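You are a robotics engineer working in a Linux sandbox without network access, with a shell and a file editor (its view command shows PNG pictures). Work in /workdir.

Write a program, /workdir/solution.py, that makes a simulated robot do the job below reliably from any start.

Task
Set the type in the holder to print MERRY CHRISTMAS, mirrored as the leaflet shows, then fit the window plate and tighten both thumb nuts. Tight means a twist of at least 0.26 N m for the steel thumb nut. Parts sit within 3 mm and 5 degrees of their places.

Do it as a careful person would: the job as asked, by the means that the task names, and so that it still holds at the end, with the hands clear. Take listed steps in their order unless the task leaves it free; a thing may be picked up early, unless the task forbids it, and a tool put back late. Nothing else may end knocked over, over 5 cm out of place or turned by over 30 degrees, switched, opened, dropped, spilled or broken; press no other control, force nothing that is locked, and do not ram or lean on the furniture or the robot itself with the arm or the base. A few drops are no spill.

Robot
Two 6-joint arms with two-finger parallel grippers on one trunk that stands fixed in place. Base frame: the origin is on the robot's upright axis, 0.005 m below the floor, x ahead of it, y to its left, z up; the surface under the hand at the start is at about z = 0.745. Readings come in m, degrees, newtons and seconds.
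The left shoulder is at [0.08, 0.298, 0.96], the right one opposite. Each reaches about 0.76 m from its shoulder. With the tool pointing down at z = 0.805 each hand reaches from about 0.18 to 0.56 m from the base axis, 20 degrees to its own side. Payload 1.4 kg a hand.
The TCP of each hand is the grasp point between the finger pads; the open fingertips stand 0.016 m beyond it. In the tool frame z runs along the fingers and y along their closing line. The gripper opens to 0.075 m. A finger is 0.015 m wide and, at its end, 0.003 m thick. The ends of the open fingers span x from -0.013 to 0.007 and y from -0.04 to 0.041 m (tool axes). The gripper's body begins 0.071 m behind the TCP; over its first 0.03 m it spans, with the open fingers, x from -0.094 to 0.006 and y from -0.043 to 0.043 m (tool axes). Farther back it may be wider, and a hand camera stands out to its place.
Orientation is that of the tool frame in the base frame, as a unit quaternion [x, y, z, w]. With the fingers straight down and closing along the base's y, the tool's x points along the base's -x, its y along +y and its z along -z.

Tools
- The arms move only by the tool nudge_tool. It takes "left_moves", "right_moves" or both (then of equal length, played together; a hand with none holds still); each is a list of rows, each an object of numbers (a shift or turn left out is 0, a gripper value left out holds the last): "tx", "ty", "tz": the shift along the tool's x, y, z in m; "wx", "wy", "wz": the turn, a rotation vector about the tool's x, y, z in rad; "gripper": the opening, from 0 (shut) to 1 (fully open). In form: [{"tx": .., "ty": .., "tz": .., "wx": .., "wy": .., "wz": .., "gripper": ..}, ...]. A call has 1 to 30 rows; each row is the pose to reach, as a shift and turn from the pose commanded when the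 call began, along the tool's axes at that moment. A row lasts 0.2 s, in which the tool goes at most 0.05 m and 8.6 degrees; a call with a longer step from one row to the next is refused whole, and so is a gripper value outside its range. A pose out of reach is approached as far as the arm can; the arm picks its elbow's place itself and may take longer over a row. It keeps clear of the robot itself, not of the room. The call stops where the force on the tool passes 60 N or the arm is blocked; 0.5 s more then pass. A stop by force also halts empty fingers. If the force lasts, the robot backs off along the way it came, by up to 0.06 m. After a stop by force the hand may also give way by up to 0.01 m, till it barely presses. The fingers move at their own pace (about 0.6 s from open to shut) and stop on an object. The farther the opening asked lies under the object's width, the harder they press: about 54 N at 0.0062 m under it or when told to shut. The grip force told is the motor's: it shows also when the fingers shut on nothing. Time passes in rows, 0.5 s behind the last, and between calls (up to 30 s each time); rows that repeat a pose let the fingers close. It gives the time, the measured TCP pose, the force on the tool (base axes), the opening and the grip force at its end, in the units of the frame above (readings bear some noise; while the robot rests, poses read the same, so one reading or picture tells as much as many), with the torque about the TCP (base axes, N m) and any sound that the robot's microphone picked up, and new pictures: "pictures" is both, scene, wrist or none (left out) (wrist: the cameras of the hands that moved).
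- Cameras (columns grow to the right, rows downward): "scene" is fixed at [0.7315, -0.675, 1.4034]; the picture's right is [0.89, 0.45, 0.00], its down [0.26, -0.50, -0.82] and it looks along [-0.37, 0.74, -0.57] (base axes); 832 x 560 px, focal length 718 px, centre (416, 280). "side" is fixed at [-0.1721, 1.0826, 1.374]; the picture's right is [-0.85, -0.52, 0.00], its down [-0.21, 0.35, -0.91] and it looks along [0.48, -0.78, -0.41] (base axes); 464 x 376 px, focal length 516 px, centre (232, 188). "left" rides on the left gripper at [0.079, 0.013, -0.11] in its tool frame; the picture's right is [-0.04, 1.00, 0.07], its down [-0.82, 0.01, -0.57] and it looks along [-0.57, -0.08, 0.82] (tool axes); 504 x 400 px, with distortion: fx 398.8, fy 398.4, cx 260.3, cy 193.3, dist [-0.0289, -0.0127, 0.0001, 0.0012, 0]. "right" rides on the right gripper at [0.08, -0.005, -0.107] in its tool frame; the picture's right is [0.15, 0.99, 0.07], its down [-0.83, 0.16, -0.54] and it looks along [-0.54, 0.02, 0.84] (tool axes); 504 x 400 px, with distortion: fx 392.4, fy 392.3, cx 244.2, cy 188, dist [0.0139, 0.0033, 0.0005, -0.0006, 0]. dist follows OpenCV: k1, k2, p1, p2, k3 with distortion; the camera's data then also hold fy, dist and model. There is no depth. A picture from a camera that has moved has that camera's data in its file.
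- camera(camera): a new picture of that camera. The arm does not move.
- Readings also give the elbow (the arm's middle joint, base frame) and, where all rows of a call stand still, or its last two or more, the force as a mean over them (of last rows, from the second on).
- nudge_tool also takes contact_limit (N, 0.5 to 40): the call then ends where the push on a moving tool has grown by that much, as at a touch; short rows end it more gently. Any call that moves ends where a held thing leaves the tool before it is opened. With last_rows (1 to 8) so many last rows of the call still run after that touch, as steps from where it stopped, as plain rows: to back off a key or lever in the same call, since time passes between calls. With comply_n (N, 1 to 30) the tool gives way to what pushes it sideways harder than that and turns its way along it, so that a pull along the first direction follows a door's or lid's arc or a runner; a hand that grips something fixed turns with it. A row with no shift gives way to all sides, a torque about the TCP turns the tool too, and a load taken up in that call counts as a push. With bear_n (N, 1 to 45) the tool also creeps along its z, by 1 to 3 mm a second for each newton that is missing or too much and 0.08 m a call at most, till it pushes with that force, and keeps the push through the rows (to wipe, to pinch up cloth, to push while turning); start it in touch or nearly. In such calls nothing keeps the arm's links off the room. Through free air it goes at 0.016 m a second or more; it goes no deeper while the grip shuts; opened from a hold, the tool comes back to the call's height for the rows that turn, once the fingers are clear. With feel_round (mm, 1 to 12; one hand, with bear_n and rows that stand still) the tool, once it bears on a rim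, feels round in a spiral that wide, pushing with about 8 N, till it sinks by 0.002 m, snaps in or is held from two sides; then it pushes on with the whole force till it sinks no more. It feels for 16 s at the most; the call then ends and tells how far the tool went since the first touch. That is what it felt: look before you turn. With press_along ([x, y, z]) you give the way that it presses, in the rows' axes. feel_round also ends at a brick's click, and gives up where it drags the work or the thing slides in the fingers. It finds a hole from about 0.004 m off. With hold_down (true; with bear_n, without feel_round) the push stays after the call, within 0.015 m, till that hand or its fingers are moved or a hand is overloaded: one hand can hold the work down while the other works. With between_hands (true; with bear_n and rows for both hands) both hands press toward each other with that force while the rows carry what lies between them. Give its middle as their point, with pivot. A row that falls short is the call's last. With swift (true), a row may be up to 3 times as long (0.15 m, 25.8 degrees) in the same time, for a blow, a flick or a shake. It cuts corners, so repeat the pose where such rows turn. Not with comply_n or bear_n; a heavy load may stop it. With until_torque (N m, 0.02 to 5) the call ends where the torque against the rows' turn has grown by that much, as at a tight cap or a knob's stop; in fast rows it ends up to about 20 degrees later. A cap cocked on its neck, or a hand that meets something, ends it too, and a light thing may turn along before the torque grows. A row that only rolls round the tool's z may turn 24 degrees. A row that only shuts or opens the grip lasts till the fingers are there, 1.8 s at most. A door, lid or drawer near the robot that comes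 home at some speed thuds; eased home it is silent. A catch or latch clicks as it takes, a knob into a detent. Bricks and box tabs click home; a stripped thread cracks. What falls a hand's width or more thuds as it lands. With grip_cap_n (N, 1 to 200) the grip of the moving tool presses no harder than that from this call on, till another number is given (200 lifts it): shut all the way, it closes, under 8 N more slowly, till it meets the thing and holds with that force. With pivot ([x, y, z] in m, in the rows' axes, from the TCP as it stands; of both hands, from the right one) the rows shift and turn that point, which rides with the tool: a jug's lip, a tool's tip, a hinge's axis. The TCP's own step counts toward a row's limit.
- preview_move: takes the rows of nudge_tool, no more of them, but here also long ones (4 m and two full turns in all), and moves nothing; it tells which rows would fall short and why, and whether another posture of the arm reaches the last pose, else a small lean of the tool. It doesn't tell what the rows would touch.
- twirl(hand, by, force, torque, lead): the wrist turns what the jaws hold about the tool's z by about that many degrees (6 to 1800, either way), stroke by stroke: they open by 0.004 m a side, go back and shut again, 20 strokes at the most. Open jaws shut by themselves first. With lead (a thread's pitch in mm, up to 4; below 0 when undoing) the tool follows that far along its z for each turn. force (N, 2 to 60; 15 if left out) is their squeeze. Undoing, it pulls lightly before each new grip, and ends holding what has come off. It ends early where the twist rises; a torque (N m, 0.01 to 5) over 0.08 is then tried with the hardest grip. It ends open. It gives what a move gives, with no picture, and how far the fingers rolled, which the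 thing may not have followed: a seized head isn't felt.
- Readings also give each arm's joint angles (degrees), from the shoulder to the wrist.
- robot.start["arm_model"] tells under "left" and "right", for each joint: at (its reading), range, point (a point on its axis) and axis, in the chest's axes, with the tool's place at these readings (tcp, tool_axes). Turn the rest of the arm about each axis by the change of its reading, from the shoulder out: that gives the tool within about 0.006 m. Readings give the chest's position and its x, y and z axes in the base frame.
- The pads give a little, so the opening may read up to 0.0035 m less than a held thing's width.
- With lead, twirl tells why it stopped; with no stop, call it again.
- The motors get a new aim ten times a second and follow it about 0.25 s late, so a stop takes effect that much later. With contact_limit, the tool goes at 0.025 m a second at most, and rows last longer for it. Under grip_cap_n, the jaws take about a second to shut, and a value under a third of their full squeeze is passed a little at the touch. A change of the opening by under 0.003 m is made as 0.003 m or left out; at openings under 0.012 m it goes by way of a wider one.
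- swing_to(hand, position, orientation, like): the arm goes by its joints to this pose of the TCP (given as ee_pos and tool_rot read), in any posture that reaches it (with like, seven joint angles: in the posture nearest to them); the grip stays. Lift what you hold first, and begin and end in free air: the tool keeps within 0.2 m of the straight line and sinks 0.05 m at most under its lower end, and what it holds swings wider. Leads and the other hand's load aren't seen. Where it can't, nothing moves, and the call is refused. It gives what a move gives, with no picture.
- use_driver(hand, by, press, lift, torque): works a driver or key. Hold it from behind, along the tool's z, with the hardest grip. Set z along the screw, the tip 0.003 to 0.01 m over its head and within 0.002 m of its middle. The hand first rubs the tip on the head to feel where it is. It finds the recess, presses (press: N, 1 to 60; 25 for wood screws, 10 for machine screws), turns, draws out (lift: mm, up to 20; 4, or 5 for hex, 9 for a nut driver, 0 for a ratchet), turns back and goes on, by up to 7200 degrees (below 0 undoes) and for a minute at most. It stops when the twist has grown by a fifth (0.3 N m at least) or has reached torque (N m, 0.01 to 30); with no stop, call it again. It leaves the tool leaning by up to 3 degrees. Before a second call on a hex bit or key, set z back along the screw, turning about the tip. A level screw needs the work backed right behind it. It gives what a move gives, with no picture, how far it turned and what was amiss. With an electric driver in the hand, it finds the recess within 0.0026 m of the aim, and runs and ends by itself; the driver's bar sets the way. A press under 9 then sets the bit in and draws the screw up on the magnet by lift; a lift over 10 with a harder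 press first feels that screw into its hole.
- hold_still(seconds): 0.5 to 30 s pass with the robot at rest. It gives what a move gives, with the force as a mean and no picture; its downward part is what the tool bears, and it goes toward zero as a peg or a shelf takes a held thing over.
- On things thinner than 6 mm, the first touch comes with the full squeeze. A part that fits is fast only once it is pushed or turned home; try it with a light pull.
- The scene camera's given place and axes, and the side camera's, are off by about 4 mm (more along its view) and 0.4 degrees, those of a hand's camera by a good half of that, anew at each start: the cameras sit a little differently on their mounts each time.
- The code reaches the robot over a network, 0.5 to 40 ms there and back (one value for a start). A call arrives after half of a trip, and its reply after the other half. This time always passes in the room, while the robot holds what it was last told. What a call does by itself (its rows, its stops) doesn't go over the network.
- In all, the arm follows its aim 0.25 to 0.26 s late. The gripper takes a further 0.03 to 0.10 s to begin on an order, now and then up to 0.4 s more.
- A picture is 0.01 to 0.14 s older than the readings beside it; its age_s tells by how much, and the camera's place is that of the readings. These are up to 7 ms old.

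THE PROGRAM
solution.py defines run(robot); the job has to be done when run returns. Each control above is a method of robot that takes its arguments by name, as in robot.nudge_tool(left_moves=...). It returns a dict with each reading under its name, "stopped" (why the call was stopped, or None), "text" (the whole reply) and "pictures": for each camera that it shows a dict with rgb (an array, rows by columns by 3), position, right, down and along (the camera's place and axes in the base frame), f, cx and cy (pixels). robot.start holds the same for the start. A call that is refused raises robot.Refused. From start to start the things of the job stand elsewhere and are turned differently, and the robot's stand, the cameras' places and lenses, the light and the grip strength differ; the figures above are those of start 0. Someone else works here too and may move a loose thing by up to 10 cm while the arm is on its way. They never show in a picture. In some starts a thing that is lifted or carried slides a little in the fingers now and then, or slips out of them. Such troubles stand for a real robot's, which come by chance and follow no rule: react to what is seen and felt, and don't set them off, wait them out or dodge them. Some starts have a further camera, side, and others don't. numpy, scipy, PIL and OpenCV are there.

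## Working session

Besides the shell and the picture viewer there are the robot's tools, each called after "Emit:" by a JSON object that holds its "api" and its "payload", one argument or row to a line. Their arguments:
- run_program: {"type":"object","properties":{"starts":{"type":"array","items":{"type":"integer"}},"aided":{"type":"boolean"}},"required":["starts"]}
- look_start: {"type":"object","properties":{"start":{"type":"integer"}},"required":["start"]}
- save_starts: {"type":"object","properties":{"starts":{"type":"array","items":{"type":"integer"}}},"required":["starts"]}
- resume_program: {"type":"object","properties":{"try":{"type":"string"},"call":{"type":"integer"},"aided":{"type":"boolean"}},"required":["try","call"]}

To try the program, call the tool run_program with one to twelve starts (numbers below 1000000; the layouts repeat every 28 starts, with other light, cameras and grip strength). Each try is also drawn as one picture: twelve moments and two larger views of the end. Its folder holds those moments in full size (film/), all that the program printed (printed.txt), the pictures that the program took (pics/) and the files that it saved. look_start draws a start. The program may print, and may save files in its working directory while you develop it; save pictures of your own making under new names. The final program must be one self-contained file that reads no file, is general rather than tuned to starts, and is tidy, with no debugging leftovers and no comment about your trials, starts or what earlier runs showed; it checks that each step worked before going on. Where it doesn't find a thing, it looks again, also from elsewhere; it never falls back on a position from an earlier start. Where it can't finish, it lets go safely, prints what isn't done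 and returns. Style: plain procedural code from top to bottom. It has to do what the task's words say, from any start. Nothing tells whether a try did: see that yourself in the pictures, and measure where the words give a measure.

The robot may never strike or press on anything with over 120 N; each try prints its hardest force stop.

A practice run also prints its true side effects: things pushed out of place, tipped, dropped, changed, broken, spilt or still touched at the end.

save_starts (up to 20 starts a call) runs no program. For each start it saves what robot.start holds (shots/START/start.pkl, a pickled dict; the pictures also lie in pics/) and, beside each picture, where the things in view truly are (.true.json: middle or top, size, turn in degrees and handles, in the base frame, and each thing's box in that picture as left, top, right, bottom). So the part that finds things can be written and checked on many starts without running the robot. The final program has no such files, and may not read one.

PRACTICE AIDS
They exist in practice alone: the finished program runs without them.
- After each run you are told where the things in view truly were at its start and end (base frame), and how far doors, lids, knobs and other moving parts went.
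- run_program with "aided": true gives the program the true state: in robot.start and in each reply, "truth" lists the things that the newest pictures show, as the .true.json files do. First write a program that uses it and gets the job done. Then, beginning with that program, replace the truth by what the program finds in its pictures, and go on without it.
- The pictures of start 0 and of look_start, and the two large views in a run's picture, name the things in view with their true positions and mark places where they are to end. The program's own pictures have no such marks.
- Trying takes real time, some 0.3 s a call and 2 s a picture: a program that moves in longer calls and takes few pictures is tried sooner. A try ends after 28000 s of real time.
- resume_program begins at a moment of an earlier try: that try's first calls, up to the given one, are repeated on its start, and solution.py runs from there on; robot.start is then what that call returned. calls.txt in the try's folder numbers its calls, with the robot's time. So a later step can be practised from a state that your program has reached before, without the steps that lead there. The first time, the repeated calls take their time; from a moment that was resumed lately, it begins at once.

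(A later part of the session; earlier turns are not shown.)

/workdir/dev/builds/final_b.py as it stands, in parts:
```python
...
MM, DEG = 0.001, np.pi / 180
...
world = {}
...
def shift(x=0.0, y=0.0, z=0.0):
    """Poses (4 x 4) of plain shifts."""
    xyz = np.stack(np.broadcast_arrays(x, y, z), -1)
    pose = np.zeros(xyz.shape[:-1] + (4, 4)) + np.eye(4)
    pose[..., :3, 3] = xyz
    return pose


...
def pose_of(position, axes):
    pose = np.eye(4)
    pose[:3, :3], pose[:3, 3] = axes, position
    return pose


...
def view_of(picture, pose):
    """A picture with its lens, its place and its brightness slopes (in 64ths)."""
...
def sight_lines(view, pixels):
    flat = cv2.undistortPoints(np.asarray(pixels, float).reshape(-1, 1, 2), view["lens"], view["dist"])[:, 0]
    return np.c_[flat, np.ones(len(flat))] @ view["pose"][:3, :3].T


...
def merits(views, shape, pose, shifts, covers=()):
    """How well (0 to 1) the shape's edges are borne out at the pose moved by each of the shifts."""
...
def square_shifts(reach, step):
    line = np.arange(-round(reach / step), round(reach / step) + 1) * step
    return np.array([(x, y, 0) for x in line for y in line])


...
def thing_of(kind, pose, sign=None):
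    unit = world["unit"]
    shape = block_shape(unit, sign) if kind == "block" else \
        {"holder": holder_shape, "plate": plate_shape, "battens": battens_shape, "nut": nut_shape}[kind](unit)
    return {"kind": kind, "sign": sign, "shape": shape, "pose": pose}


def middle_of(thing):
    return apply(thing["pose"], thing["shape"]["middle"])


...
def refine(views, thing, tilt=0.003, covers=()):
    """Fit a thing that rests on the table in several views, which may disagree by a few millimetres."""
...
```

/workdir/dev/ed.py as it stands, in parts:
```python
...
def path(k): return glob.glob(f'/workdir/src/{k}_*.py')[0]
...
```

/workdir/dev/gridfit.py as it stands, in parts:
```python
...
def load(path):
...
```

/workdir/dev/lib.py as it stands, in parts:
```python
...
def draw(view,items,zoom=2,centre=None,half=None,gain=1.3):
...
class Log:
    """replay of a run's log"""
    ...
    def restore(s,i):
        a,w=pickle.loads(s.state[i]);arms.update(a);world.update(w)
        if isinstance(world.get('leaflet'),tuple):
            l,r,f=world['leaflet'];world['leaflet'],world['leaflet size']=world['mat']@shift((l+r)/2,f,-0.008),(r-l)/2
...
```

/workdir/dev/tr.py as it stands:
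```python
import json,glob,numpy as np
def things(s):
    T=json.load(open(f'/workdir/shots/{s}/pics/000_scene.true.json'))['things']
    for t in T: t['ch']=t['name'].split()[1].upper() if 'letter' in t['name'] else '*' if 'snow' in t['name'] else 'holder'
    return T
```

Emit:
{"api": "run_program", "payload": {
  "starts": [169,170,171,172,173,174,175,176,177,178]
}}

```text
start 169: the program ran to its end; ended at 2736 s after 1419 calls; force stops 0; side effects: none; picture: runs/057_start169/film.png
truly, at the start (base frame, m): wooden type holder middle [0.572, -0.097, 0.759], turned -89.0 degrees; snowflake type block middle [0.365, -0.153, 0.747], turned 149.0 degrees; letter m type block middle [0.602, -0.423, 0.754], turned 37.0 degrees; letter e type block middle [0.482, -0.077, 0.754], turned 5.0 degrees; letter r type block middle [0.483, -0.217, 0.754], turned 106.0 degrees; letter r type block middle [0.361, -0.217, 0.747], turned 9.0 degrees; letter y type block middle [0.504, -0.441, 0.747], turned 73.0 degrees; snowflake type block middle [0.274, -0.015, 0.747], turned 177.0 degrees; letter c type block middle [0.518, 0.079, 0.754], turned 166.0 degrees; letter h type block middle [0.476, -0.332, 0.741], turned 21.0 degrees; letter r type block middle [0.704, -0.37, 0.754], turned -136.0 degrees; letter i type block middle [0.59, -0.308, 0.754], turned 4.0 degrees; letter s type block middle [0.248, 0.052, 0.747], turned 78.0 degrees; letter t type block middle [0.408, -0.199, 0.747], turned -90.0 degrees; letter m type block middle [0.366, -0.103, 0.747], turned -117.0 degrees; letter a type block middle [0.452, 0.018, 0.754], turned 151.0 degrees
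truly, at the end (base frame, m): wooden type holder middle [0.336, -0.016, 0.751], turned -83.0 degrees; snowflake type block middle [0.363, -0.065, 0.76], turned 97.0 degrees; letter m type block middle [0.311, 0.017, 0.76], turned -83.0 degrees; letter e type block middle [0.359, -0.031, 0.76], turned -83.0 degrees; letter r type block middle [0.354, 0.005, 0.76], turned -83.0 degrees; letter r type block middle [0.32, -0.052, 0.76], turned -83.0 degrees; letter y type block middle [0.352, 0.022, 0.76], turned -83.0 degrees; snowflake type block middle [0.35, 0.038, 0.76], turned 97.0 degrees; letter c type block middle [0.323, -0.085, 0.76], turned -83.0 degrees; letter h type block middle [0.322, -0.069, 0.76], turned -83.0 degrees; letter r type block middle [0.357, -0.014, 0.76], turned -83.0 degrees; letter i type block middle [0.318, -0.035, 0.76], turned 97.0 degrees; letter s type block middle [0.316, -0.018, 0.76], turned -83.0 degrees; letter t type block middle [0.313, 0.0, 0.76], turned -83.0 degrees; letter m type block middle [0.361, -0.048, 0.76], turned -83.0 degrees; letter a type block middle [0.309, 0.033, 0.76], turned -83.0 degrees
Done: finding the parts
Done: setting the type
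A plate slipped out of the left hand
Done: fitting the plate
Twist read at the nuts: 0.76 N m and 0.64 N m
Done: tightening the thumb nuts

start 170: the program ran to its end; ended at 2726 s after 1358 calls; force stops 0; side effects: none; picture: runs/057_start170/film.png
truly, at the start (base frame, m): wooden type holder middle [0.534, 0.074, 0.774], turned -94.0 degrees; snowflake type block middle [0.378, 0.43, 0.762], turned 29.0 degrees; letter m type block middle [0.332, -0.057, 0.762], turned -74.0 degrees; letter e type block middle [0.705, 0.269, 0.755], turned 6.0 degrees; letter r type block middle [0.58, 0.386, 0.769], turned 2.0 degrees; letter r type block middle [0.623, -0.065, 0.769], turned 177.0 degrees; letter y type block middle [0.345, 0.129, 0.762], turned -128.0 degrees; snowflake type block middle [0.348, 0.257, 0.755], turned -125.0 degrees; letter c type block middle [0.45, 0.046, 0.769], turned -168.0 degrees; letter h type block middle [0.337, -0.192, 0.762], turned 52.0 degrees; letter r type block middle [0.373, 0.03, 0.762], turned 76.0 degrees; letter i type block middle [0.362, -0.125, 0.762], turned -155.0 degrees; letter s type block middle [0.358, 0.218, 0.762], turned 92.0 degrees; letter t type block middle [0.572, -0.256, 0.755], turned -44.0 degrees; letter m type block middle [0.313, 0.309, 0.762], turned -30.0 degrees; letter a type block middle [0.42, 0.125, 0.769], turned 173.0 degrees
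truly, at the end (base frame, m): wooden type holder middle [0.36, 0.001, 0.766], turned -80.0 degrees; snowflake type block middle [0.392, -0.05, 0.775], turned -80.0 degrees; letter m type block middle [0.389, -0.032, 0.775], turned -80.0 degrees; letter e type block middle [0.386, -0.014, 0.775], turned -81.0 degrees; letter r type block middle [0.345, -0.039, 0.775], turned -80.0 degrees; letter r type block middle [0.382, 0.006, 0.775], turned -80.0 degrees; letter y type block middle [0.376, 0.043, 0.775], turned -80.0 degrees; snowflake type block middle [0.373, 0.061, 0.775], turned 100.0 degrees; letter c type block middle [0.351, -0.075, 0.775], turned -80.0 degrees; letter h type block middle [0.348, -0.057, 0.775], turned -80.0 degrees; letter r type block middle [0.379, 0.025, 0.775], turned -80.0 degrees; letter i type block middle [0.342, -0.021, 0.775], turned -80.0 degrees; letter s type block middle [0.326, 0.071, 0.775], turned -80.0 degrees; letter t type block middle [0.335, 0.017, 0.775], turned -80.0 degrees; letter m type block middle [0.332, 0.036, 0.775], turned -80.0 degrees; letter a type block middle [0.329, 0.053, 0.775], turned -80.0 degrees
Done: finding the parts
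Done: setting the type
Done: fitting the plate
Twist read at the nuts: 0.72 N m and 0.77 N m
Done: tightening the thumb nuts

start 171: the program ran to its end; ended at 2597 s after 1315 calls; force stops 0; side effects: none; picture: runs/057_start171/film.png
truly, at the start (base frame, m): wooden type holder middle [0.517, 0.015, 0.775], turned -79.0 degrees; snowflake type block middle [0.331, 0.006, 0.763], turned 150.0 degrees; letter m type block middle [0.291, -0.235, 0.763], turned 101.0 degrees; letter e type block middle [0.475, -0.31, 0.771], turned -9.0 degrees; letter r type block middle [0.338, -0.142, 0.763], turned 36.0 degrees; letter r type block middle [0.279, -0.161, 0.763], turned -44.0 degrees; letter y type block middle [0.316, -0.076, 0.763], turned 131.0 degrees; snowflake type block middle [0.478, 0.24, 0.771], turned 172.0 degrees; letter c type block middle [0.416, 0.003, 0.771], turned 31.0 degrees; letter h type block middle [0.306, 0.084, 0.763], turned -167.0 degrees; letter r type block middle [0.414, 0.271, 0.771], turned 32.0 degrees; letter i type block middle [0.411, 0.312, 0.771], turned 93.0 degrees; letter s type block middle [0.405, 0.044, 0.771], turned 176.0 degrees; letter t type block middle [0.629, 0.231, 0.771], turned -18.0 degrees; letter m type block middle [0.359, 0.182, 0.771], turned 102.0 degrees; letter a type block middle [0.661, -0.253, 0.771], turned 14.0 degrees
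truly, at the end (base frame, m): wooden type holder middle [0.437, -0.003, 0.775], turned -84.0 degrees; snowflake type block middle [0.452, 0.051, 0.784], turned 96.0 degrees; letter m type block middle [0.461, -0.035, 0.784], turned -84.0 degrees; letter e type block middle [0.459, -0.019, 0.784], turned -84.0 degrees; letter r type block middle [0.457, -0.001, 0.784], turned -84.0 degrees; letter r type block middle [0.42, -0.04, 0.784], turned -84.0 degrees; letter y type block middle [0.454, 0.034, 0.784], turned -84.0 degrees; snowflake type block middle [0.463, -0.052, 0.784], turned 96.0 degrees; letter c type block middle [0.424, -0.074, 0.784], turned -84.0 degrees; letter h type block middle [0.422, -0.057, 0.784], turned -84.0 degrees; letter r type block middle [0.455, 0.017, 0.784], turned -84.0 degrees; letter i type block middle [0.418, -0.024, 0.784], turned 96.0 degrees; letter s type block middle [0.409, 0.064, 0.784], turned -84.0 degrees; letter t type block middle [0.414, 0.013, 0.784], turned -83.0 degrees; letter m type block middle [0.412, 0.031, 0.784], turned -84.0 degrees; letter a type block middle [0.411, 0.047, 0.784], turned -84.0 degrees
Done: finding the parts
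Done: setting the type
Done: fitting the plate
Twist read at the nuts: 0.62 N m and 0.67 N m
Done: tightening the thumb nuts

start 172: the program ran to its end; ended at 2632 s after 1331 calls; force stops 0; side effects: none; picture: runs/057_start172/film.png
truly, at the start (base frame, m): wooden type holder middle [0.514, -0.075, 0.758], turned -108.0 degrees; snowflake type block middle [0.306, -0.024, 0.746], turned 153.0 degrees; letter m type block middle [0.565, -0.352, 0.753], turned 157.0 degrees; letter e type block middle [0.588, 0.253, 0.753], turned 151.0 degrees; letter r type block middle [0.356, 0.118, 0.746], turned 154.0 degrees; letter r type block middle [0.322, -0.193, 0.746], turned 81.0 degrees; letter y type block middle [0.282, -0.231, 0.746], turned -74.0 degrees; snowflake type block middle [0.453, 0.037, 0.753], turned 69.0 degrees; letter c type block middle [0.616, 0.264, 0.753], turned -16.0 degrees; letter h type block middle [0.396, -0.142, 0.753], turned 120.0 degrees; letter r type block middle [0.444, -0.035, 0.753], turned 97.0 degrees; letter i type block middle [0.421, -0.088, 0.753], turned 7.0 degrees; letter s type block middle [0.407, -0.27, 0.753], turned 110.0 degrees; letter t type block middle [0.522, 0.256, 0.753], turned 72.0 degrees; letter m type block middle [0.386, -0.039, 0.746], turned 89.0 degrees; letter a type block middle [0.714, 0.136, 0.753], turned -60.0 degrees
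truly, at the end (base frame, m): wooden type holder middle [0.37, -0.005, 0.75], turned -105.0 degrees; snowflake type block middle [0.376, -0.062, 0.759], turned -105.0 degrees; letter m type block middle [0.381, -0.045, 0.759], turned -105.0 degrees; letter e type block middle [0.385, -0.028, 0.759], turned -105.0 degrees; letter r type block middle [0.34, -0.034, 0.759], turned -105.0 degrees; letter r type block middle [0.39, -0.009, 0.759], turned -105.0 degrees; letter y type block middle [0.399, 0.025, 0.759], turned -105.0 degrees; snowflake type block middle [0.404, 0.041, 0.759], turned 75.0 degrees; letter c type block middle [0.331, -0.068, 0.759], turned -105.0 degrees; letter h type block middle [0.335, -0.051, 0.759], turned -105.0 degrees; letter r type block middle [0.395, 0.008, 0.759], turned -105.0 degrees; letter i type block middle [0.344, -0.018, 0.759], turned -105.0 degrees; letter s type block middle [0.368, 0.069, 0.759], turned -105.0 degrees; letter t type block middle [0.354, 0.019, 0.759], turned -105.0 degrees; letter m type block middle [0.358, 0.036, 0.759], turned -105.0 degrees; letter a type block middle [0.363, 0.052, 0.759], turned -105.0 degrees
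Done: finding the parts
Done: setting the type
Done: fitting the plate
Twist read at the nuts: 0.60 N m and 0.62 N m
Done: tightening the thumb nuts

start 173: the program ran to its end; ended at 2700 s after 1345 calls; force stops 0; side effects: none; picture: runs/057_start173/film.png
truly, at the start (base frame, m): wooden type holder middle [0.6, -0.038, 0.766], turned -76.0 degrees; snowflake type block middle [0.61, 0.182, 0.761], turned -76.0 degrees; letter m type block middle [0.439, -0.39, 0.754], turned -60.0 degrees; letter e type block middle [0.567, 0.272, 0.761], turned -81.0 degrees; letter r type block middle [0.457, 0.007, 0.761], turned -160.0 degrees; letter r type block middle [0.414, -0.153, 0.754], turned -21.0 degrees; letter y type block middle [0.466, -0.404, 0.748], turned 179.0 degrees; snowflake type block middle [0.481, 0.215, 0.761], turned 142.0 degrees; letter c type block middle [0.428, 0.28, 0.761], turned -127.0 degrees; letter h type block middle [0.698, -0.264, 0.761], turned -154.0 degrees; letter r type block middle [0.491, 0.308, 0.748], turned -75.0 degrees; letter i type block middle [0.353, -0.181, 0.754], turned -44.0 degrees; letter s type block middle [0.364, 0.12, 0.754], turned 33.0 degrees; letter t type block middle [0.699, -0.317, 0.761], turned 5.0 degrees; letter m type block middle [0.355, -0.023, 0.754], turned 150.0 degrees; letter a type block middle [0.512, -0.087, 0.761], turned -132.0 degrees
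truly, at the end (base frame, m): wooden type holder middle [0.381, -0.008, 0.759], turned -86.0 degrees; snowflake type block middle [0.399, 0.048, 0.767], turned -86.0 degrees; letter m type block middle [0.405, -0.043, 0.767], turned -86.0 degrees; letter e type block middle [0.404, -0.025, 0.767], turned -86.0 degrees; letter r type block middle [0.361, -0.046, 0.767], turned -86.0 degrees; letter r type block middle [0.403, -0.007, 0.767], turned -87.0 degrees; letter y type block middle [0.4, 0.03, 0.767], turned -86.0 degrees; snowflake type block middle [0.406, -0.061, 0.767], turned 94.0 degrees; letter c type block middle [0.364, -0.082, 0.767], turned -86.0 degrees; letter h type block middle [0.363, -0.064, 0.767], turned -86.0 degrees; letter r type block middle [0.401, 0.012, 0.767], turned -86.0 degrees; letter i type block middle [0.36, -0.029, 0.767], turned -86.0 degrees; letter s type block middle [0.354, 0.063, 0.767], turned -86.0 degrees; letter t type block middle [0.358, 0.01, 0.767], turned -86.0 degrees; letter m type block middle [0.356, 0.028, 0.767], turned -86.0 degrees; letter a type block middle [0.355, 0.045, 0.767], turned -86.0 degrees
Done: finding the parts
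Done: setting the type
Done: fitting the plate
Twist read at the nuts: 0.74 N m and 0.71 N m
Done: tightening the thumb nuts

start 174: the program ran to its end; ended at 2936 s after 1484 calls; force stops 0; side effects: none; picture: runs/057_start174/film.png
truly, at the start (base frame, m): wooden type holder middle [0.537, -0.063, 0.766], turned -85.0 degrees; snowflake type block middle [0.347, -0.131, 0.754], turned 81.0 degrees; letter m type block middle [0.332, -0.066, 0.754], turned -136.0 degrees; letter e type block middle [0.555, 0.148, 0.762], turned -178.0 degrees; letter r type block middle [0.423, -0.058, 0.762], turned 123.0 degrees; letter r type block middle [0.431, 0.088, 0.762], turned -180.0 degrees; letter y type block middle [0.281, -0.241, 0.754], turned -29.0 degrees; snowflake type block middle [0.404, 0.24, 0.754], turned 157.0 degrees; letter c type block middle [0.478, 0.203, 0.762], turned -21.0 degrees; letter h type block middle [0.605, 0.23, 0.762], turned 78.0 degrees; letter r type block middle [0.591, -0.378, 0.762], turned 53.0 degrees; letter i type block middle [0.392, -0.254, 0.762], turned -74.0 degrees; letter s type block middle [0.459, -0.289, 0.762], turned 72.0 degrees; letter t type block middle [0.291, -0.146, 0.754], turned -88.0 degrees; letter m type block middle [0.418, -0.123, 0.762], turned 90.0 degrees; letter a type block middle [0.436, 0.008, 0.762], turned 110.0 degrees
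truly, at the end (base frame, m): wooden type holder middle [0.339, -0.003, 0.759], turned -95.0 degrees; snowflake type block middle [0.364, 0.048, 0.767], turned 85.0 degrees; letter m type block middle [0.357, -0.041, 0.767], turned -94.0 degrees; letter e type block middle [0.358, -0.024, 0.767], turned -94.0 degrees; letter r type block middle [0.315, -0.037, 0.767], turned -94.0 degrees; letter r type block middle [0.362, 0.014, 0.767], turned -95.0 degrees; letter y type block middle [0.363, 0.031, 0.767], turned -95.0 degrees; snowflake type block middle [0.355, -0.058, 0.767], turned 86.0 degrees; letter c type block middle [0.312, -0.073, 0.767], turned -95.0 degrees; letter h type block middle [0.313, -0.055, 0.767], turned -95.0 degrees; letter r type block middle [0.36, -0.005, 0.767], turned -95.0 degrees; letter i type block middle [0.316, -0.019, 0.767], turned 85.0 degrees; letter s type block middle [0.318, 0.0, 0.767], turned -95.0 degrees; letter t type block middle [0.319, 0.018, 0.767], turned -95.0 degrees; letter m type block middle [0.32, 0.035, 0.767], turned -94.0 degrees; letter a type block middle [0.322, 0.052, 0.767], turned -94.0 degrees
Done: finding the parts
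Done: setting the type
Done: fitting the plate
Twist read at the nuts: 0.64 N m and 0.63 N m
Done: tightening the thumb nuts

start 175: the program ran to its end; ended at 2565 s after 1421 calls; force stops 0; side effects: none; picture: runs/057_start175/film.png
truly, at the start (base frame, m): wooden type holder middle [0.49, -0.079, 0.756], turned -107.0 degrees; snowflake type block middle [0.286, 0.199, 0.744], turned -127.0 degrees; letter m type block middle [0.312, -0.236, 0.744], turned -89.0 degrees; letter e type block middle [0.534, -0.282, 0.752], turned -31.0 degrees; letter r type block middle [0.342, 0.14, 0.744], turned 132.0 degrees; letter r type block middle [0.348, -0.031, 0.744], turned 171.0 degrees; letter y type block middle [0.291, -0.362, 0.744], turned -152.0 degrees; snowflake type block middle [0.386, 0.135, 0.739], turned -33.0 degrees; letter c type block middle [0.407, -0.366, 0.752], turned -161.0 degrees; letter h type block middle [0.559, 0.065, 0.752], turned -160.0 degrees; letter r type block middle [0.392, 0.27, 0.744], turned -43.0 degrees; letter i type block middle [0.439, -0.456, 0.744], turned -58.0 degrees; letter s type block middle [0.422, -0.038, 0.752], turned -108.0 degrees; letter t type block middle [0.381, -0.048, 0.739], turned -55.0 degrees; letter m type block middle [0.369, 0.032, 0.744], turned -35.0 degrees; letter a type block middle [0.514, 0.172, 0.752], turned 160.0 degrees
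truly, at the end (base frame, m): wooden type holder middle [0.339, -0.001, 0.749], turned -91.0 degrees; snowflake type block middle [0.36, 0.049, 0.757], turned -91.0 degrees; letter m type block middle [0.319, 0.034, 0.757], turned -91.0 degrees; letter e type block middle [0.359, -0.019, 0.757], turned -91.0 degrees; letter r type block middle [0.359, -0.001, 0.757], turned -91.0 degrees; letter r type block middle [0.36, 0.017, 0.757], turned -91.0 degrees; letter y type block middle [0.359, 0.033, 0.757], turned -91.0 degrees; snowflake type block middle [0.358, -0.052, 0.757], turned 89.0 degrees; letter c type block middle [0.318, -0.068, 0.757], turned -91.0 degrees; letter h type block middle [0.318, -0.052, 0.757], turned -91.0 degrees; letter r type block middle [0.318, -0.036, 0.757], turned -91.0 degrees; letter i type block middle [0.318, -0.02, 0.757], turned 89.0 degrees; letter s type block middle [0.32, 0.067, 0.757], turned -91.0 degrees; letter t type block middle [0.319, 0.017, 0.757], turned -91.0 degrees; letter m type block middle [0.358, -0.036, 0.757], turned -91.0 degrees; letter a type block middle [0.319, 0.05, 0.757], turned -91.0 degrees
Done: finding the parts
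Done: setting the type
Done: fitting the plate
A nut slipped out of the left hand
Not done: tightening the thumb nuts (not every part could be found and reached)

start 176: the program ran to its end; ended at 2553 s after 1299 calls; force stops 0; side effects: none; picture: runs/057_start176/film.png
truly, at the start (base frame, m): wooden type holder middle [0.558, -0.045, 0.761], turned -90.0 degrees; snowflake type block middle [0.412, -0.041, 0.749], turned 42.0 degrees; letter m type block middle [0.314, -0.231, 0.749], turned -103.0 degrees; letter e type block middle [0.631, 0.142, 0.757], turned -71.0 degrees; letter r type block middle [0.267, 0.153, 0.749], turned 52.0 degrees; letter r type block middle [0.471, 0.076, 0.757], turned -32.0 degrees; letter y type block middle [0.544, -0.222, 0.757], turned 107.0 degrees; snowflake type block middle [0.446, -0.269, 0.757], turned -160.0 degrees; letter c type block middle [0.685, 0.251, 0.757], turned 16.0 degrees; letter h type block middle [0.509, -0.322, 0.757], turned -154.0 degrees; letter r type block middle [0.543, 0.273, 0.757], turned 18.0 degrees; letter i type block middle [0.434, -0.383, 0.749], turned -158.0 degrees; letter s type block middle [0.4, 0.106, 0.749], turned -135.0 degrees; letter t type block middle [0.388, 0.021, 0.749], turned 10.0 degrees; letter m type block middle [0.294, 0.265, 0.749], turned -130.0 degrees; letter a type block middle [0.575, -0.281, 0.757], turned 75.0 degrees
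truly, at the end (base frame, m): wooden type holder middle [0.377, -0.003, 0.753], turned -95.0 degrees; snowflake type block middle [0.401, 0.045, 0.762], turned 85.0 degrees; letter m type block middle [0.394, -0.039, 0.762], turned -95.0 degrees; letter e type block middle [0.395, -0.023, 0.762], turned -95.0 degrees; letter r type block middle [0.353, -0.036, 0.762], turned -95.0 degrees; letter r type block middle [0.398, 0.013, 0.762], turned -95.0 degrees; letter y type block middle [0.4, 0.029, 0.762], turned -95.0 degrees; snowflake type block middle [0.392, -0.056, 0.762], turned -95.0 degrees; letter c type block middle [0.351, -0.069, 0.762], turned -95.0 degrees; letter h type block middle [0.352, -0.053, 0.762], turned -95.0 degrees; letter r type block middle [0.397, -0.005, 0.762], turned -94.0 degrees; letter i type block middle [0.355, -0.02, 0.762], turned -96.0 degrees; letter s type block middle [0.362, 0.066, 0.762], turned -95.0 degrees; letter t type block middle [0.358, 0.017, 0.762], turned -95.0 degrees; letter m type block middle [0.359, 0.033, 0.762], turned -95.0 degrees; letter a type block middle [0.361, 0.05, 0.762], turned -95.0 degrees
Done: finding the parts
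Done: setting the type
Done: fitting the plate
Twist read at the nuts: 0.60 N m and 0.52 N m
Done: tightening the thumb nuts

start 177: the program ran to its end; ended at 2351 s after 1198 calls; force stops 0; side effects: none; picture: runs/057_start177/film.png
truly, at the start (base frame, m): wooden type holder middle [0.556, -0.048, 0.765], turned -76.0 degrees; snowflake type block middle [0.409, 0.213, 0.746], turned -166.0 degrees; letter m type block middle [0.416, 0.086, 0.752], turned -136.0 degrees; letter e type block middle [0.737, -0.304, 0.76], turned -89.0 degrees; letter r type block middle [0.664, 0.261, 0.76], turned 142.0 degrees; letter r type block middle [0.544, 0.153, 0.76], turned 74.0 degrees; letter y type block middle [0.593, -0.212, 0.76], turned -109.0 degrees; snowflake type block middle [0.398, 0.314, 0.752], turned -49.0 degrees; letter c type block middle [0.469, 0.097, 0.76], turned 121.0 degrees; letter h type block middle [0.421, -0.047, 0.752], turned -171.0 degrees; letter r type block middle [0.307, 0.227, 0.752], turned -24.0 degrees; letter i type block middle [0.401, -0.223, 0.752], turned -36.0 degrees; letter s type block middle [0.412, 0.033, 0.752], turned -110.0 degrees; letter t type block middle [0.391, -0.368, 0.752], turned -10.0 degrees; letter m type block middle [0.503, 0.326, 0.752], turned -53.0 degrees; letter a type block middle [0.489, -0.129, 0.76], turned -172.0 degrees
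truly, at the end (base frame, m): wooden type holder middle [0.375, 0.001, 0.757], turned -89.0 degrees; snowflake type block middle [0.397, 0.058, 0.766], turned 91.0 degrees; letter m type block middle [0.352, 0.039, 0.766], turned -89.0 degrees; letter e type block middle [0.398, -0.019, 0.766], turned -89.0 degrees; letter r type block middle [0.398, 0.002, 0.766], turned -89.0 degrees; letter r type block middle [0.353, -0.038, 0.766], turned -89.0 degrees; letter y type block middle [0.397, 0.04, 0.766], turned -89.0 degrees; snowflake type block middle [0.399, -0.055, 0.766], turned -89.0 degrees; letter c type block middle [0.354, -0.075, 0.766], turned -89.0 degrees; letter h type block middle [0.354, -0.057, 0.766], turned -89.0 degrees; letter r type block middle [0.397, 0.021, 0.766], turned -89.0 degrees; letter i type block middle [0.353, -0.019, 0.766], turned 93.0 degrees; letter s type block middle [0.353, 0.0, 0.766], turned -89.0 degrees; letter t type block middle [0.352, 0.02, 0.766], turned -90.0 degrees; letter m type block middle [0.398, -0.037, 0.766], turned -89.0 degrees; letter a type block middle [0.352, 0.058, 0.766], turned -89.0 degrees
Done: finding the parts
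Done: setting the type
Done: fitting the plate
Twist read at the nuts: 0.73 N m and 0.81 N m
Done: tightening the thumb nuts

start 178: the program ran to its end; ended at 2541 s after 1300 calls; force stops 0; side effects: none; picture: runs/057_start178/film.png
truly, at the start (base frame, m): wooden type holder middle [0.496, 0.056, 0.761], turned -66.0 degrees; snowflake type block middle [0.357, 0.175, 0.749], turned 120.0 degrees; letter m type block middle [0.402, -0.095, 0.749], turned 2.0 degrees; letter e type block middle [0.575, -0.215, 0.756], turned -4.0 degrees; letter r type block middle [0.409, 0.05, 0.756], turned 33.0 degrees; letter r type block middle [0.493, -0.174, 0.756], turned -151.0 degrees; letter y type block middle [0.356, -0.272, 0.749], turned 11.0 degrees; snowflake type block middle [0.282, 0.15, 0.749], turned 18.0 degrees; letter c type block middle [0.398, 0.275, 0.756], turned 171.0 degrees; letter h type block middle [0.556, -0.11, 0.756], turned 85.0 degrees; letter r type block middle [0.299, 0.043, 0.749], turned -49.0 degrees; letter i type block middle [0.376, -0.037, 0.749], turned 40.0 degrees; letter s type block middle [0.253, 0.202, 0.749], turned -125.0 degrees; letter t type block middle [0.363, 0.02, 0.749], turned -170.0 degrees; letter m type block middle [0.618, 0.344, 0.756], turned -62.0 degrees; letter a type block middle [0.473, -0.252, 0.756], turned -117.0 degrees
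truly, at the end (base frame, m): wooden type holder middle [0.334, -0.005, 0.753], turned -83.0 degrees; snowflake type block middle [0.363, -0.057, 0.762], turned 97.0 degrees; letter m type block middle [0.36, -0.039, 0.762], turned -83.0 degrees; letter e type block middle [0.358, -0.022, 0.762], turned -83.0 degrees; letter r type block middle [0.317, -0.045, 0.762], turned -83.0 degrees; letter r type block middle [0.355, -0.002, 0.762], turned -83.0 degrees; letter y type block middle [0.351, 0.035, 0.762], turned -83.0 degrees; snowflake type block middle [0.348, 0.052, 0.762], turned -83.0 degrees; letter c type block middle [0.321, -0.081, 0.762], turned -82.0 degrees; letter h type block middle [0.319, -0.063, 0.762], turned -83.0 degrees; letter r type block middle [0.353, 0.017, 0.762], turned -83.0 degrees; letter i type block middle [0.315, -0.028, 0.762], turned -82.0 degrees; letter s type block middle [0.312, -0.008, 0.762], turned -83.0 degrees; letter t type block middle [0.309, 0.01, 0.762], turned -83.0 degrees; letter m type block middle [0.307, 0.03, 0.762], turned -83.0 degrees; letter a type block middle [0.305, 0.047, 0.762], turned -83.0 degrees
Done: finding the parts
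Done: setting the type
Done: fitting the plate
Twist read at the nuts: 0.71 N m and 0.63 N m
Done: tightening the thumb nuts
```

```bash
cd /workdir; ls runs/057_start175 runs/057_start175/film; ls runs/057_start175/pics | wc -l; ls runs/057_start175/pics | tail -5; head -3 runs/057_start175/calls.txt | cut -c1-200; grep -n -i "left the tool\|thud" runs/057_start175/calls.txt | cut -c1-250; cat dev/w3.py
```

```text
runs/057_start175:
calls.txt
film
film.png
pics
printed.txt
solution.py

runs/057_start175/film:
00_0s.png
01_55s.png
02_134s.png
03_227s.png
04_364s.png
05_564s.png
06_869s.png
07_1073s.png
08_1323s.png
09_1628s.png
10_2110s.png
11_2565s.png
928
991_left.png
993_left.json
993_left.png
996_left.json
996_left.png
1 1.9 s swing_to
2 3.2 s swing_to
3 4.3 s hold_still
import sys,glob,cv2,numpy as np,os,re
ims=[]
for d in sorted(glob.glob(f'/workdir/runs/{sys.argv[1]}_*')):
    f=max(glob.glob(d+'/pics/*.png')+glob.glob(d+'/pics/*.jpg'),key=lambda f:int(os.path.basename(f).split('_')[0]));print(f)
    im=cv2.imread(f);cv2.putText(im,d[-3:],(3,16),0,.6,(0,255,255),2);ims.append(im)
ims+=[ims[0]*0]*(-len(ims)%4)
cv2.imwrite('/tmp/a.png',np.vstack([np.hstack(ims[k:k+4]) for k in range(0,len(ims),4)]))
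```

View /workdir/runs/057_start175/film.png

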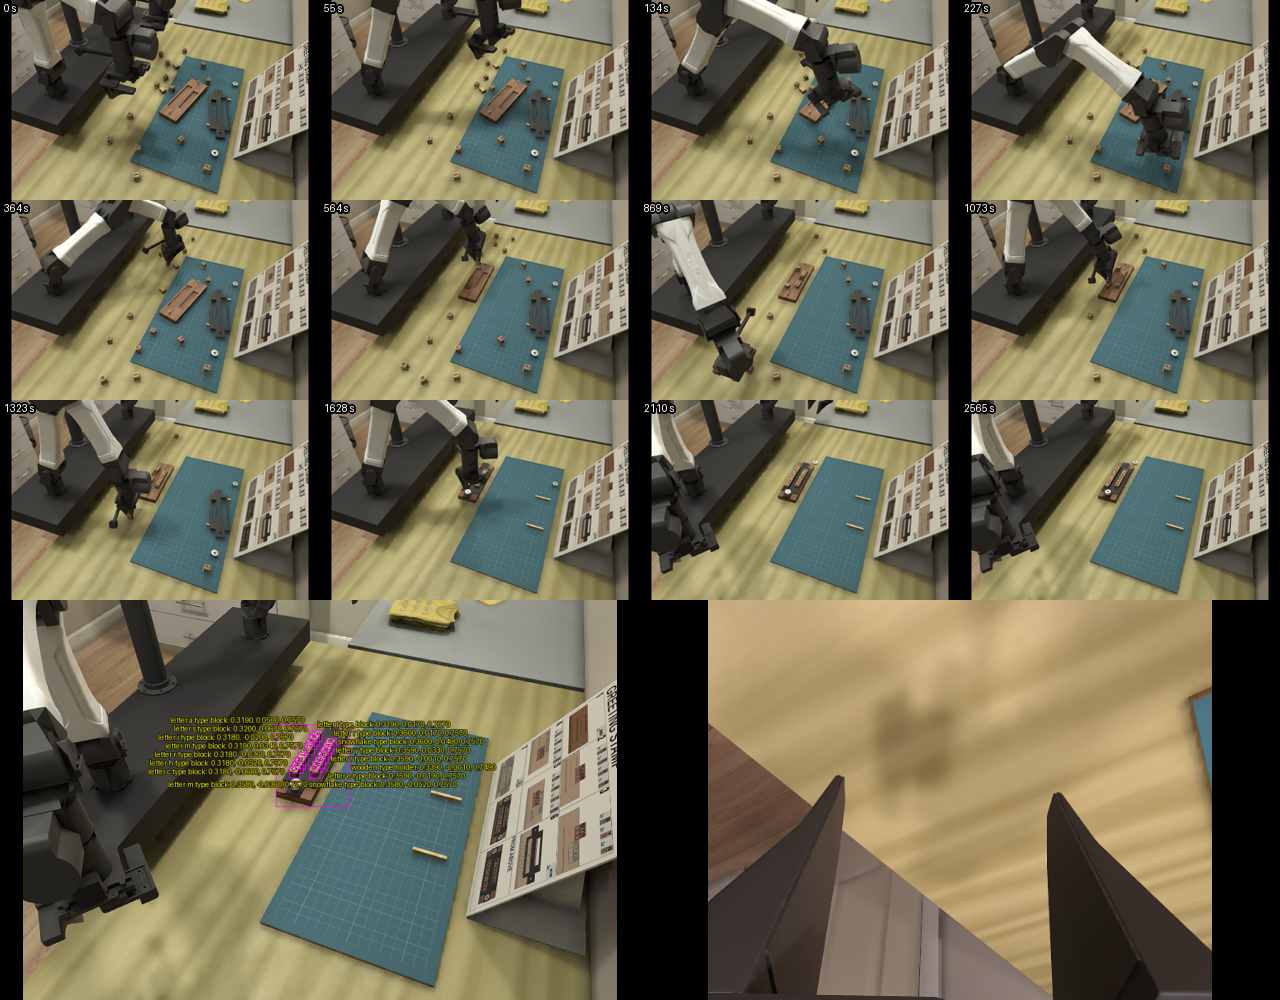

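```bash
cd /workdir; grep -v "s nudge_tool$\|s camera$" runs/057_start175/calls.txt | cut -c1-150 | tail -8; awk '$2>1628 && $2<1640' runs/057_start175/calls.txt | head -1; cat > dev/w6.py <<'E'
import sys,glob,cv2,numpy as np,os
run,lo,hi,n=sys.argv[1],*map(int,sys.argv[2:5]);ims=[]
F=sorted(glob.glob(f'/workdir/runs/{run}/pics/*.png'),key=lambda f:int(os.path.basename(f).split('_')[0]))
for f in [f for f in F if lo<=int(os.path.basename(f).split('_')[0])<=hi][:n]:
    im=cv2.resize(cv2.imread(f),None,fx=.7,fy=.7,interpolation=cv2.INTER_AREA);cv2.putText(im,os.path.basename(f)[:-4],(3,16),0,.5,(0,255,255),1);ims.append(im)
ims+=[ims[0]*0]*(-len(ims)%4)
cv2.imwrite('/tmp/a.png',np.vstack([np.hstack(ims[k:k+4]) for k in range(0,len(ims),4)]))
E
python dev/w6.py 057_start175 $(awk '$2>1660{print $1;exit}' runs/057_start175/calls.txt) 2000 16
```

```text
1 1.9 s swing_to
2 3.2 s swing_to
3 4.3 s hold_still
925 1684.5 s swing_to
937 1715.2 s swing_to
895 1630.7 s nudge_tool
```

View /tmp/a.png

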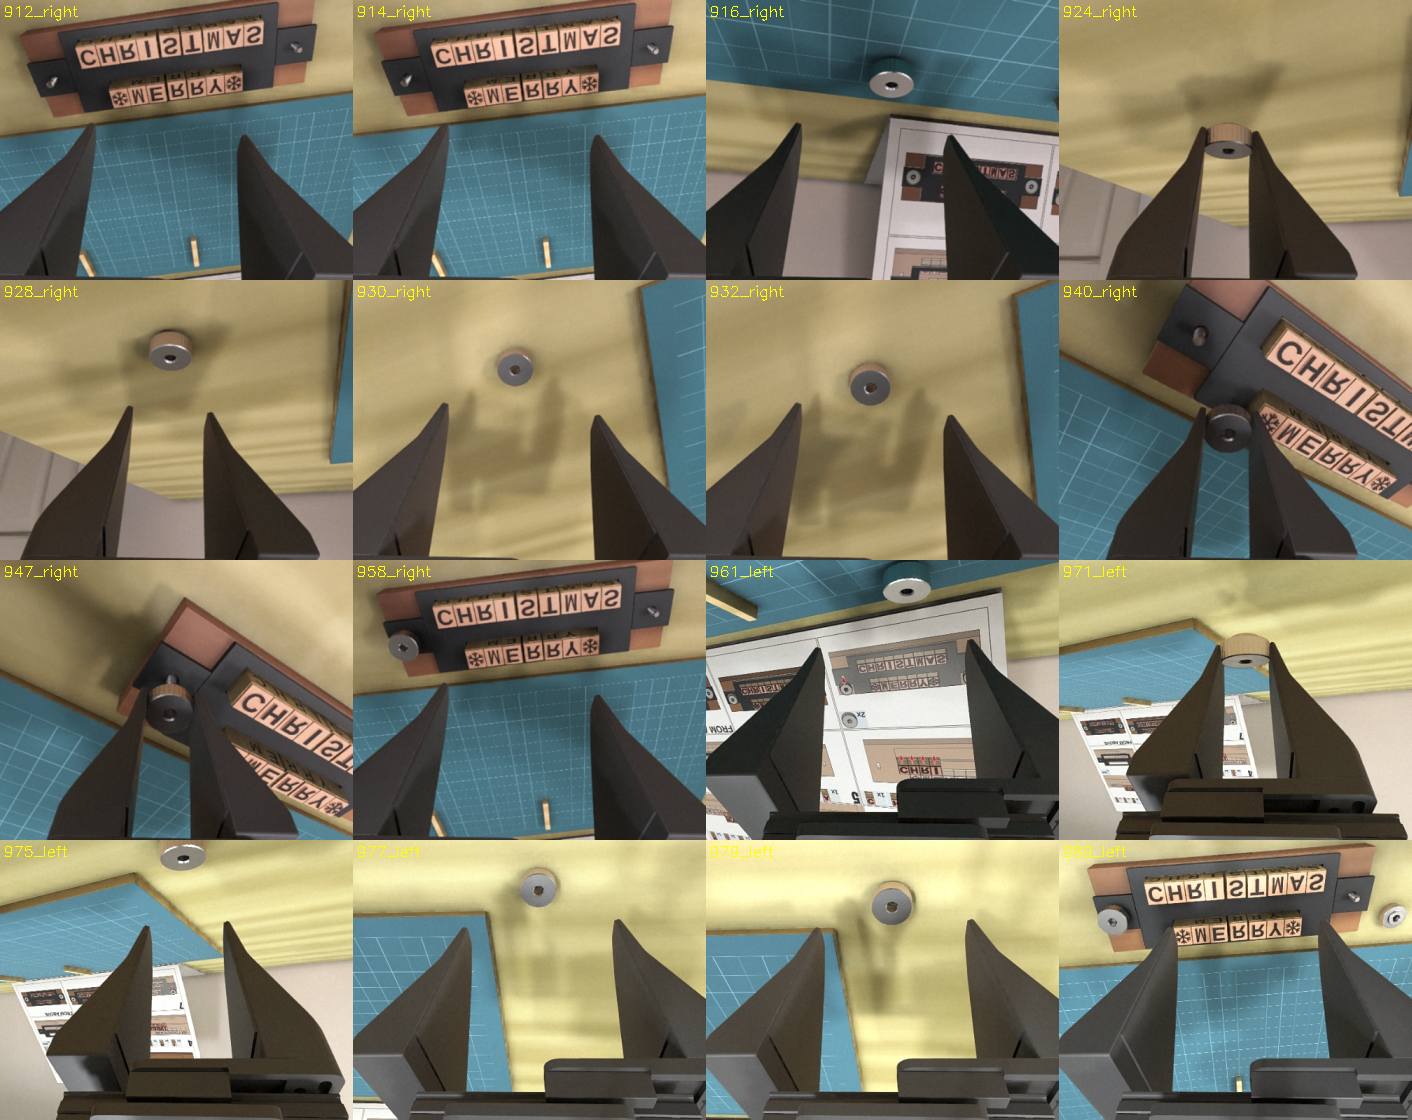

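```bash
cd /workdir; python dev/w6.py 057_start175 990 2000 20; cat dev/logwrap.py | head -60; cat runs/057_start175/pics/991_left.json | head -c 700
```

```text
# ---- development logging
import pickle as _pk, time as _tm, traceback as _tb, builtins as _bi
_LOG=[];_STATE={};_TXT=open('dbg.txt','w',buffering=1);_PF=open('pics.bin','wb')
def _put(b):
    o=_PF.tell();_PF.write(b.tobytes());return (o,len(b))
def dbg(*a):
    with np.printoptions(precision=2,suppress=True,linewidth=200):
        _TXT.write('[%d] '%len(_LOG)+' '.join('%.3g'%x if isinstance(x,(float,np.floating)) else str(x) for x in a)+'\n')
class _Rec:
    def __init__(s,r): s._r=r;s.start=r.start;s.Refused=r.Refused
    def __getattr__(s,n):
        def f(**k):
            try: r=getattr(s._r,n)(**k)
            except s._r.Refused as e:
                _LOG.append((n,k,str(e)));dbg('REFUSED',n,e);raise
            _LOG.append((n,k,_pack(r)))
            if r.get('stopped'): dbg('STOPPED',r['stopped'])
            odd={a:b for a,b in r.items() if not a.startswith(('left_','right_','chest','left joints allow','right joints allow')) and a not in('stopped','text','pictures','clock','taken','truth')}
            if odd: dbg('SAID',n,odd)
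            return r
        return f
def _pack(r):
    d={a:b for a,b in r.items() if a not in('text','pictures','truth')}
    d['pictures']={k:dict(c,rgb=_put(cv2.imencode('.png',c['rgb'])[1])) for k,c in r.get('pictures',{}).items()}
    return d
def mark(name):
    _STATE[len(_LOG)]=_pk.dumps((arms,{k:v for k,v in world.items() if k not in('robot','views')}));dbg('MARK',name)
_run=run
def run(robot):
    t=_tm.time();c=_tm.process_time()
    import sys;M=sys.monitoring;hit=set();me=run.__code__.co_filename
    def line(c,n):
        if c.co_filename==me: hit.add(n)
        return M.DISABLE
    M.use_tool_id(4,'cov');M.register_callback(4,M.events.LINE,line);M.set_events(4,M.events.LINE)
    try: _run(_Rec(robot))
    except Exception: dbg(_tb.format_exc());_bi.print(_tb.format_exc()[-300:])
    _bi.print('real %.0f cpu %.0f MB %d'%(_tm.time()-t,_tm.process_time()-c,__import__('resource').getrusage(0).ru_maxrss/1024))
    open('cov.txt','w').write(_BUILD+' '+' '.join(map(str,sorted(hit))))
    _pk.dump((_pack(robot.start),_LOG,_STATE),open('log.pkl','wb'));_PF.close()
{"position": [0.3111, 0.1035, 0.9333], "right": [0.6085, 0.7926, -0.0398], "down": [0.6729, -0.4887, 0.5553], "along": [0.4207, -0.3646, -0.8307], "f": 405.5, "cx": 241.5, "cy": 192.4, "fy": 404.6, "dist": [0.0267, -0.0085, -0.0003, -0.0004, 0], "model": "radial", "age_s": 0.072}
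```

View /tmp/a.png

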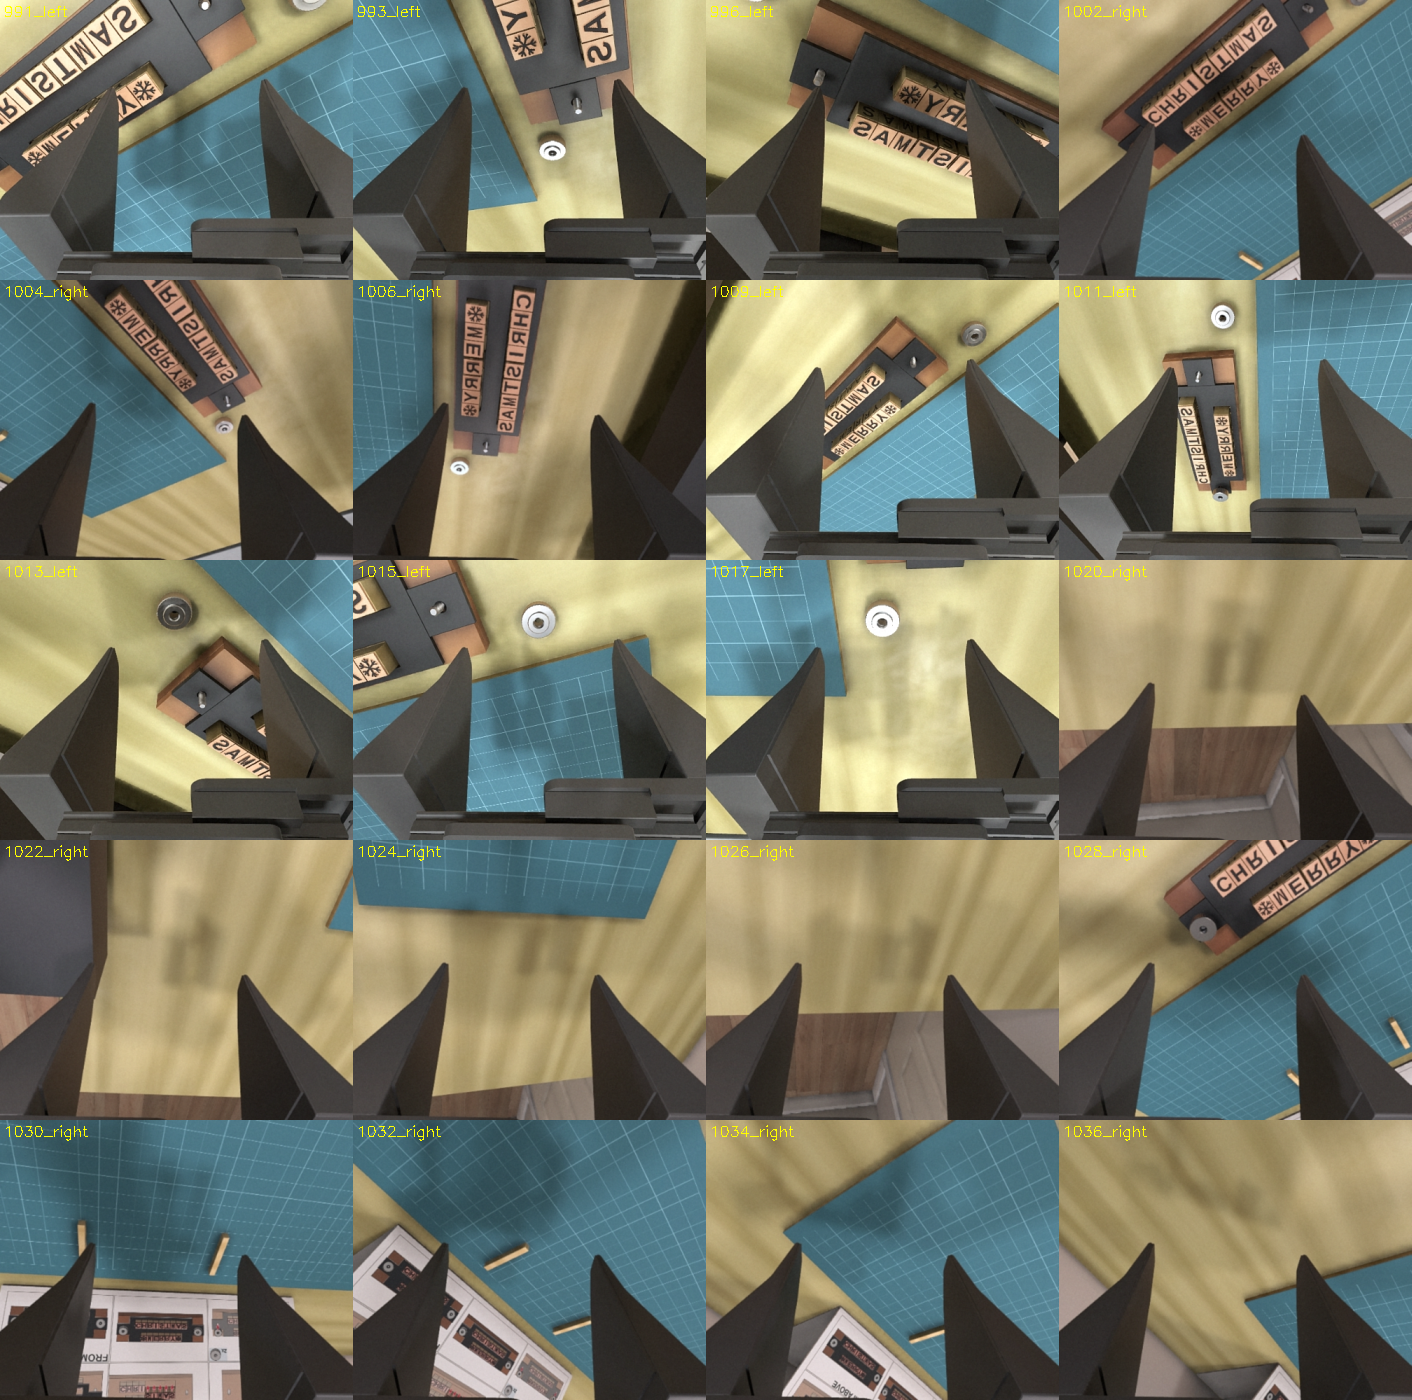

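```bash
cd /workdir/dev; cat > x13.py <<'E'
from lib import *
import json
L=Log('050_start147');L.restore(max(L.state));world['things']=[]
def jview(run,name):
    d=json.load(open(f'/workdir/runs/{run}/pics/{name}.json'));d['rgb']=cv2.imread(f'/workdir/runs/{run}/pics/{name}.png')[...,::-1]
    return view_of(d,pose_of(np.array(d['position']),Rotation.from_matrix(np.c_[d['right'],d['down'],d['along']]).as_matrix()))
world['unit']=0.00097;ims=[]
for name,px in (('1013_left',(175,52)),('1015_left',(186,61)),('1017_left',(176,60))):
    v=jview('057_start175',name);l=sight_lines(v,np.array(px)/0.7)[0];e=v['pose'][:3,3];R=[]
    for z in np.arange(0.71,0.76,0.002):
        n=thing_of('nut',shift(*e+l*(z+0.012-e[2])/l[2]-[0,0,0.012]));n=refine([v],n);R.append((n['merit'],z,n))
    m,z,n=max(R,key=lambda r:r[0])
    hole = dict(n["shape"], edges=n["shape"]["edges"][n["shape"]["edges"][:, 8] > 0])
    print(name,m,z,middle_of(n)/MM,merits([v], hole, n["pose"], square_shifts(0.004, 0.0005)).max())
    ims.append(np.vstack([draw(v,[],5,middle_of(n),36,1),draw(v,[(n['shape'],n['pose'])],5,middle_of(n),36,1)]))
cv2.imwrite('/tmp/a.png',np.hstack(ims))
E
python x13.py
```

```text
1013_left 0.74245324439874 0.712 [369.15 148.96 718.05] 0.5330025066028942
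1015_left 0.7268699491866911 0.712 [381.24 156.91 717.96] 0.469570779181146
1017_left 0.8038454665880813 0.716 [378.72 165.51 722.25] 0.6691266344739245
```

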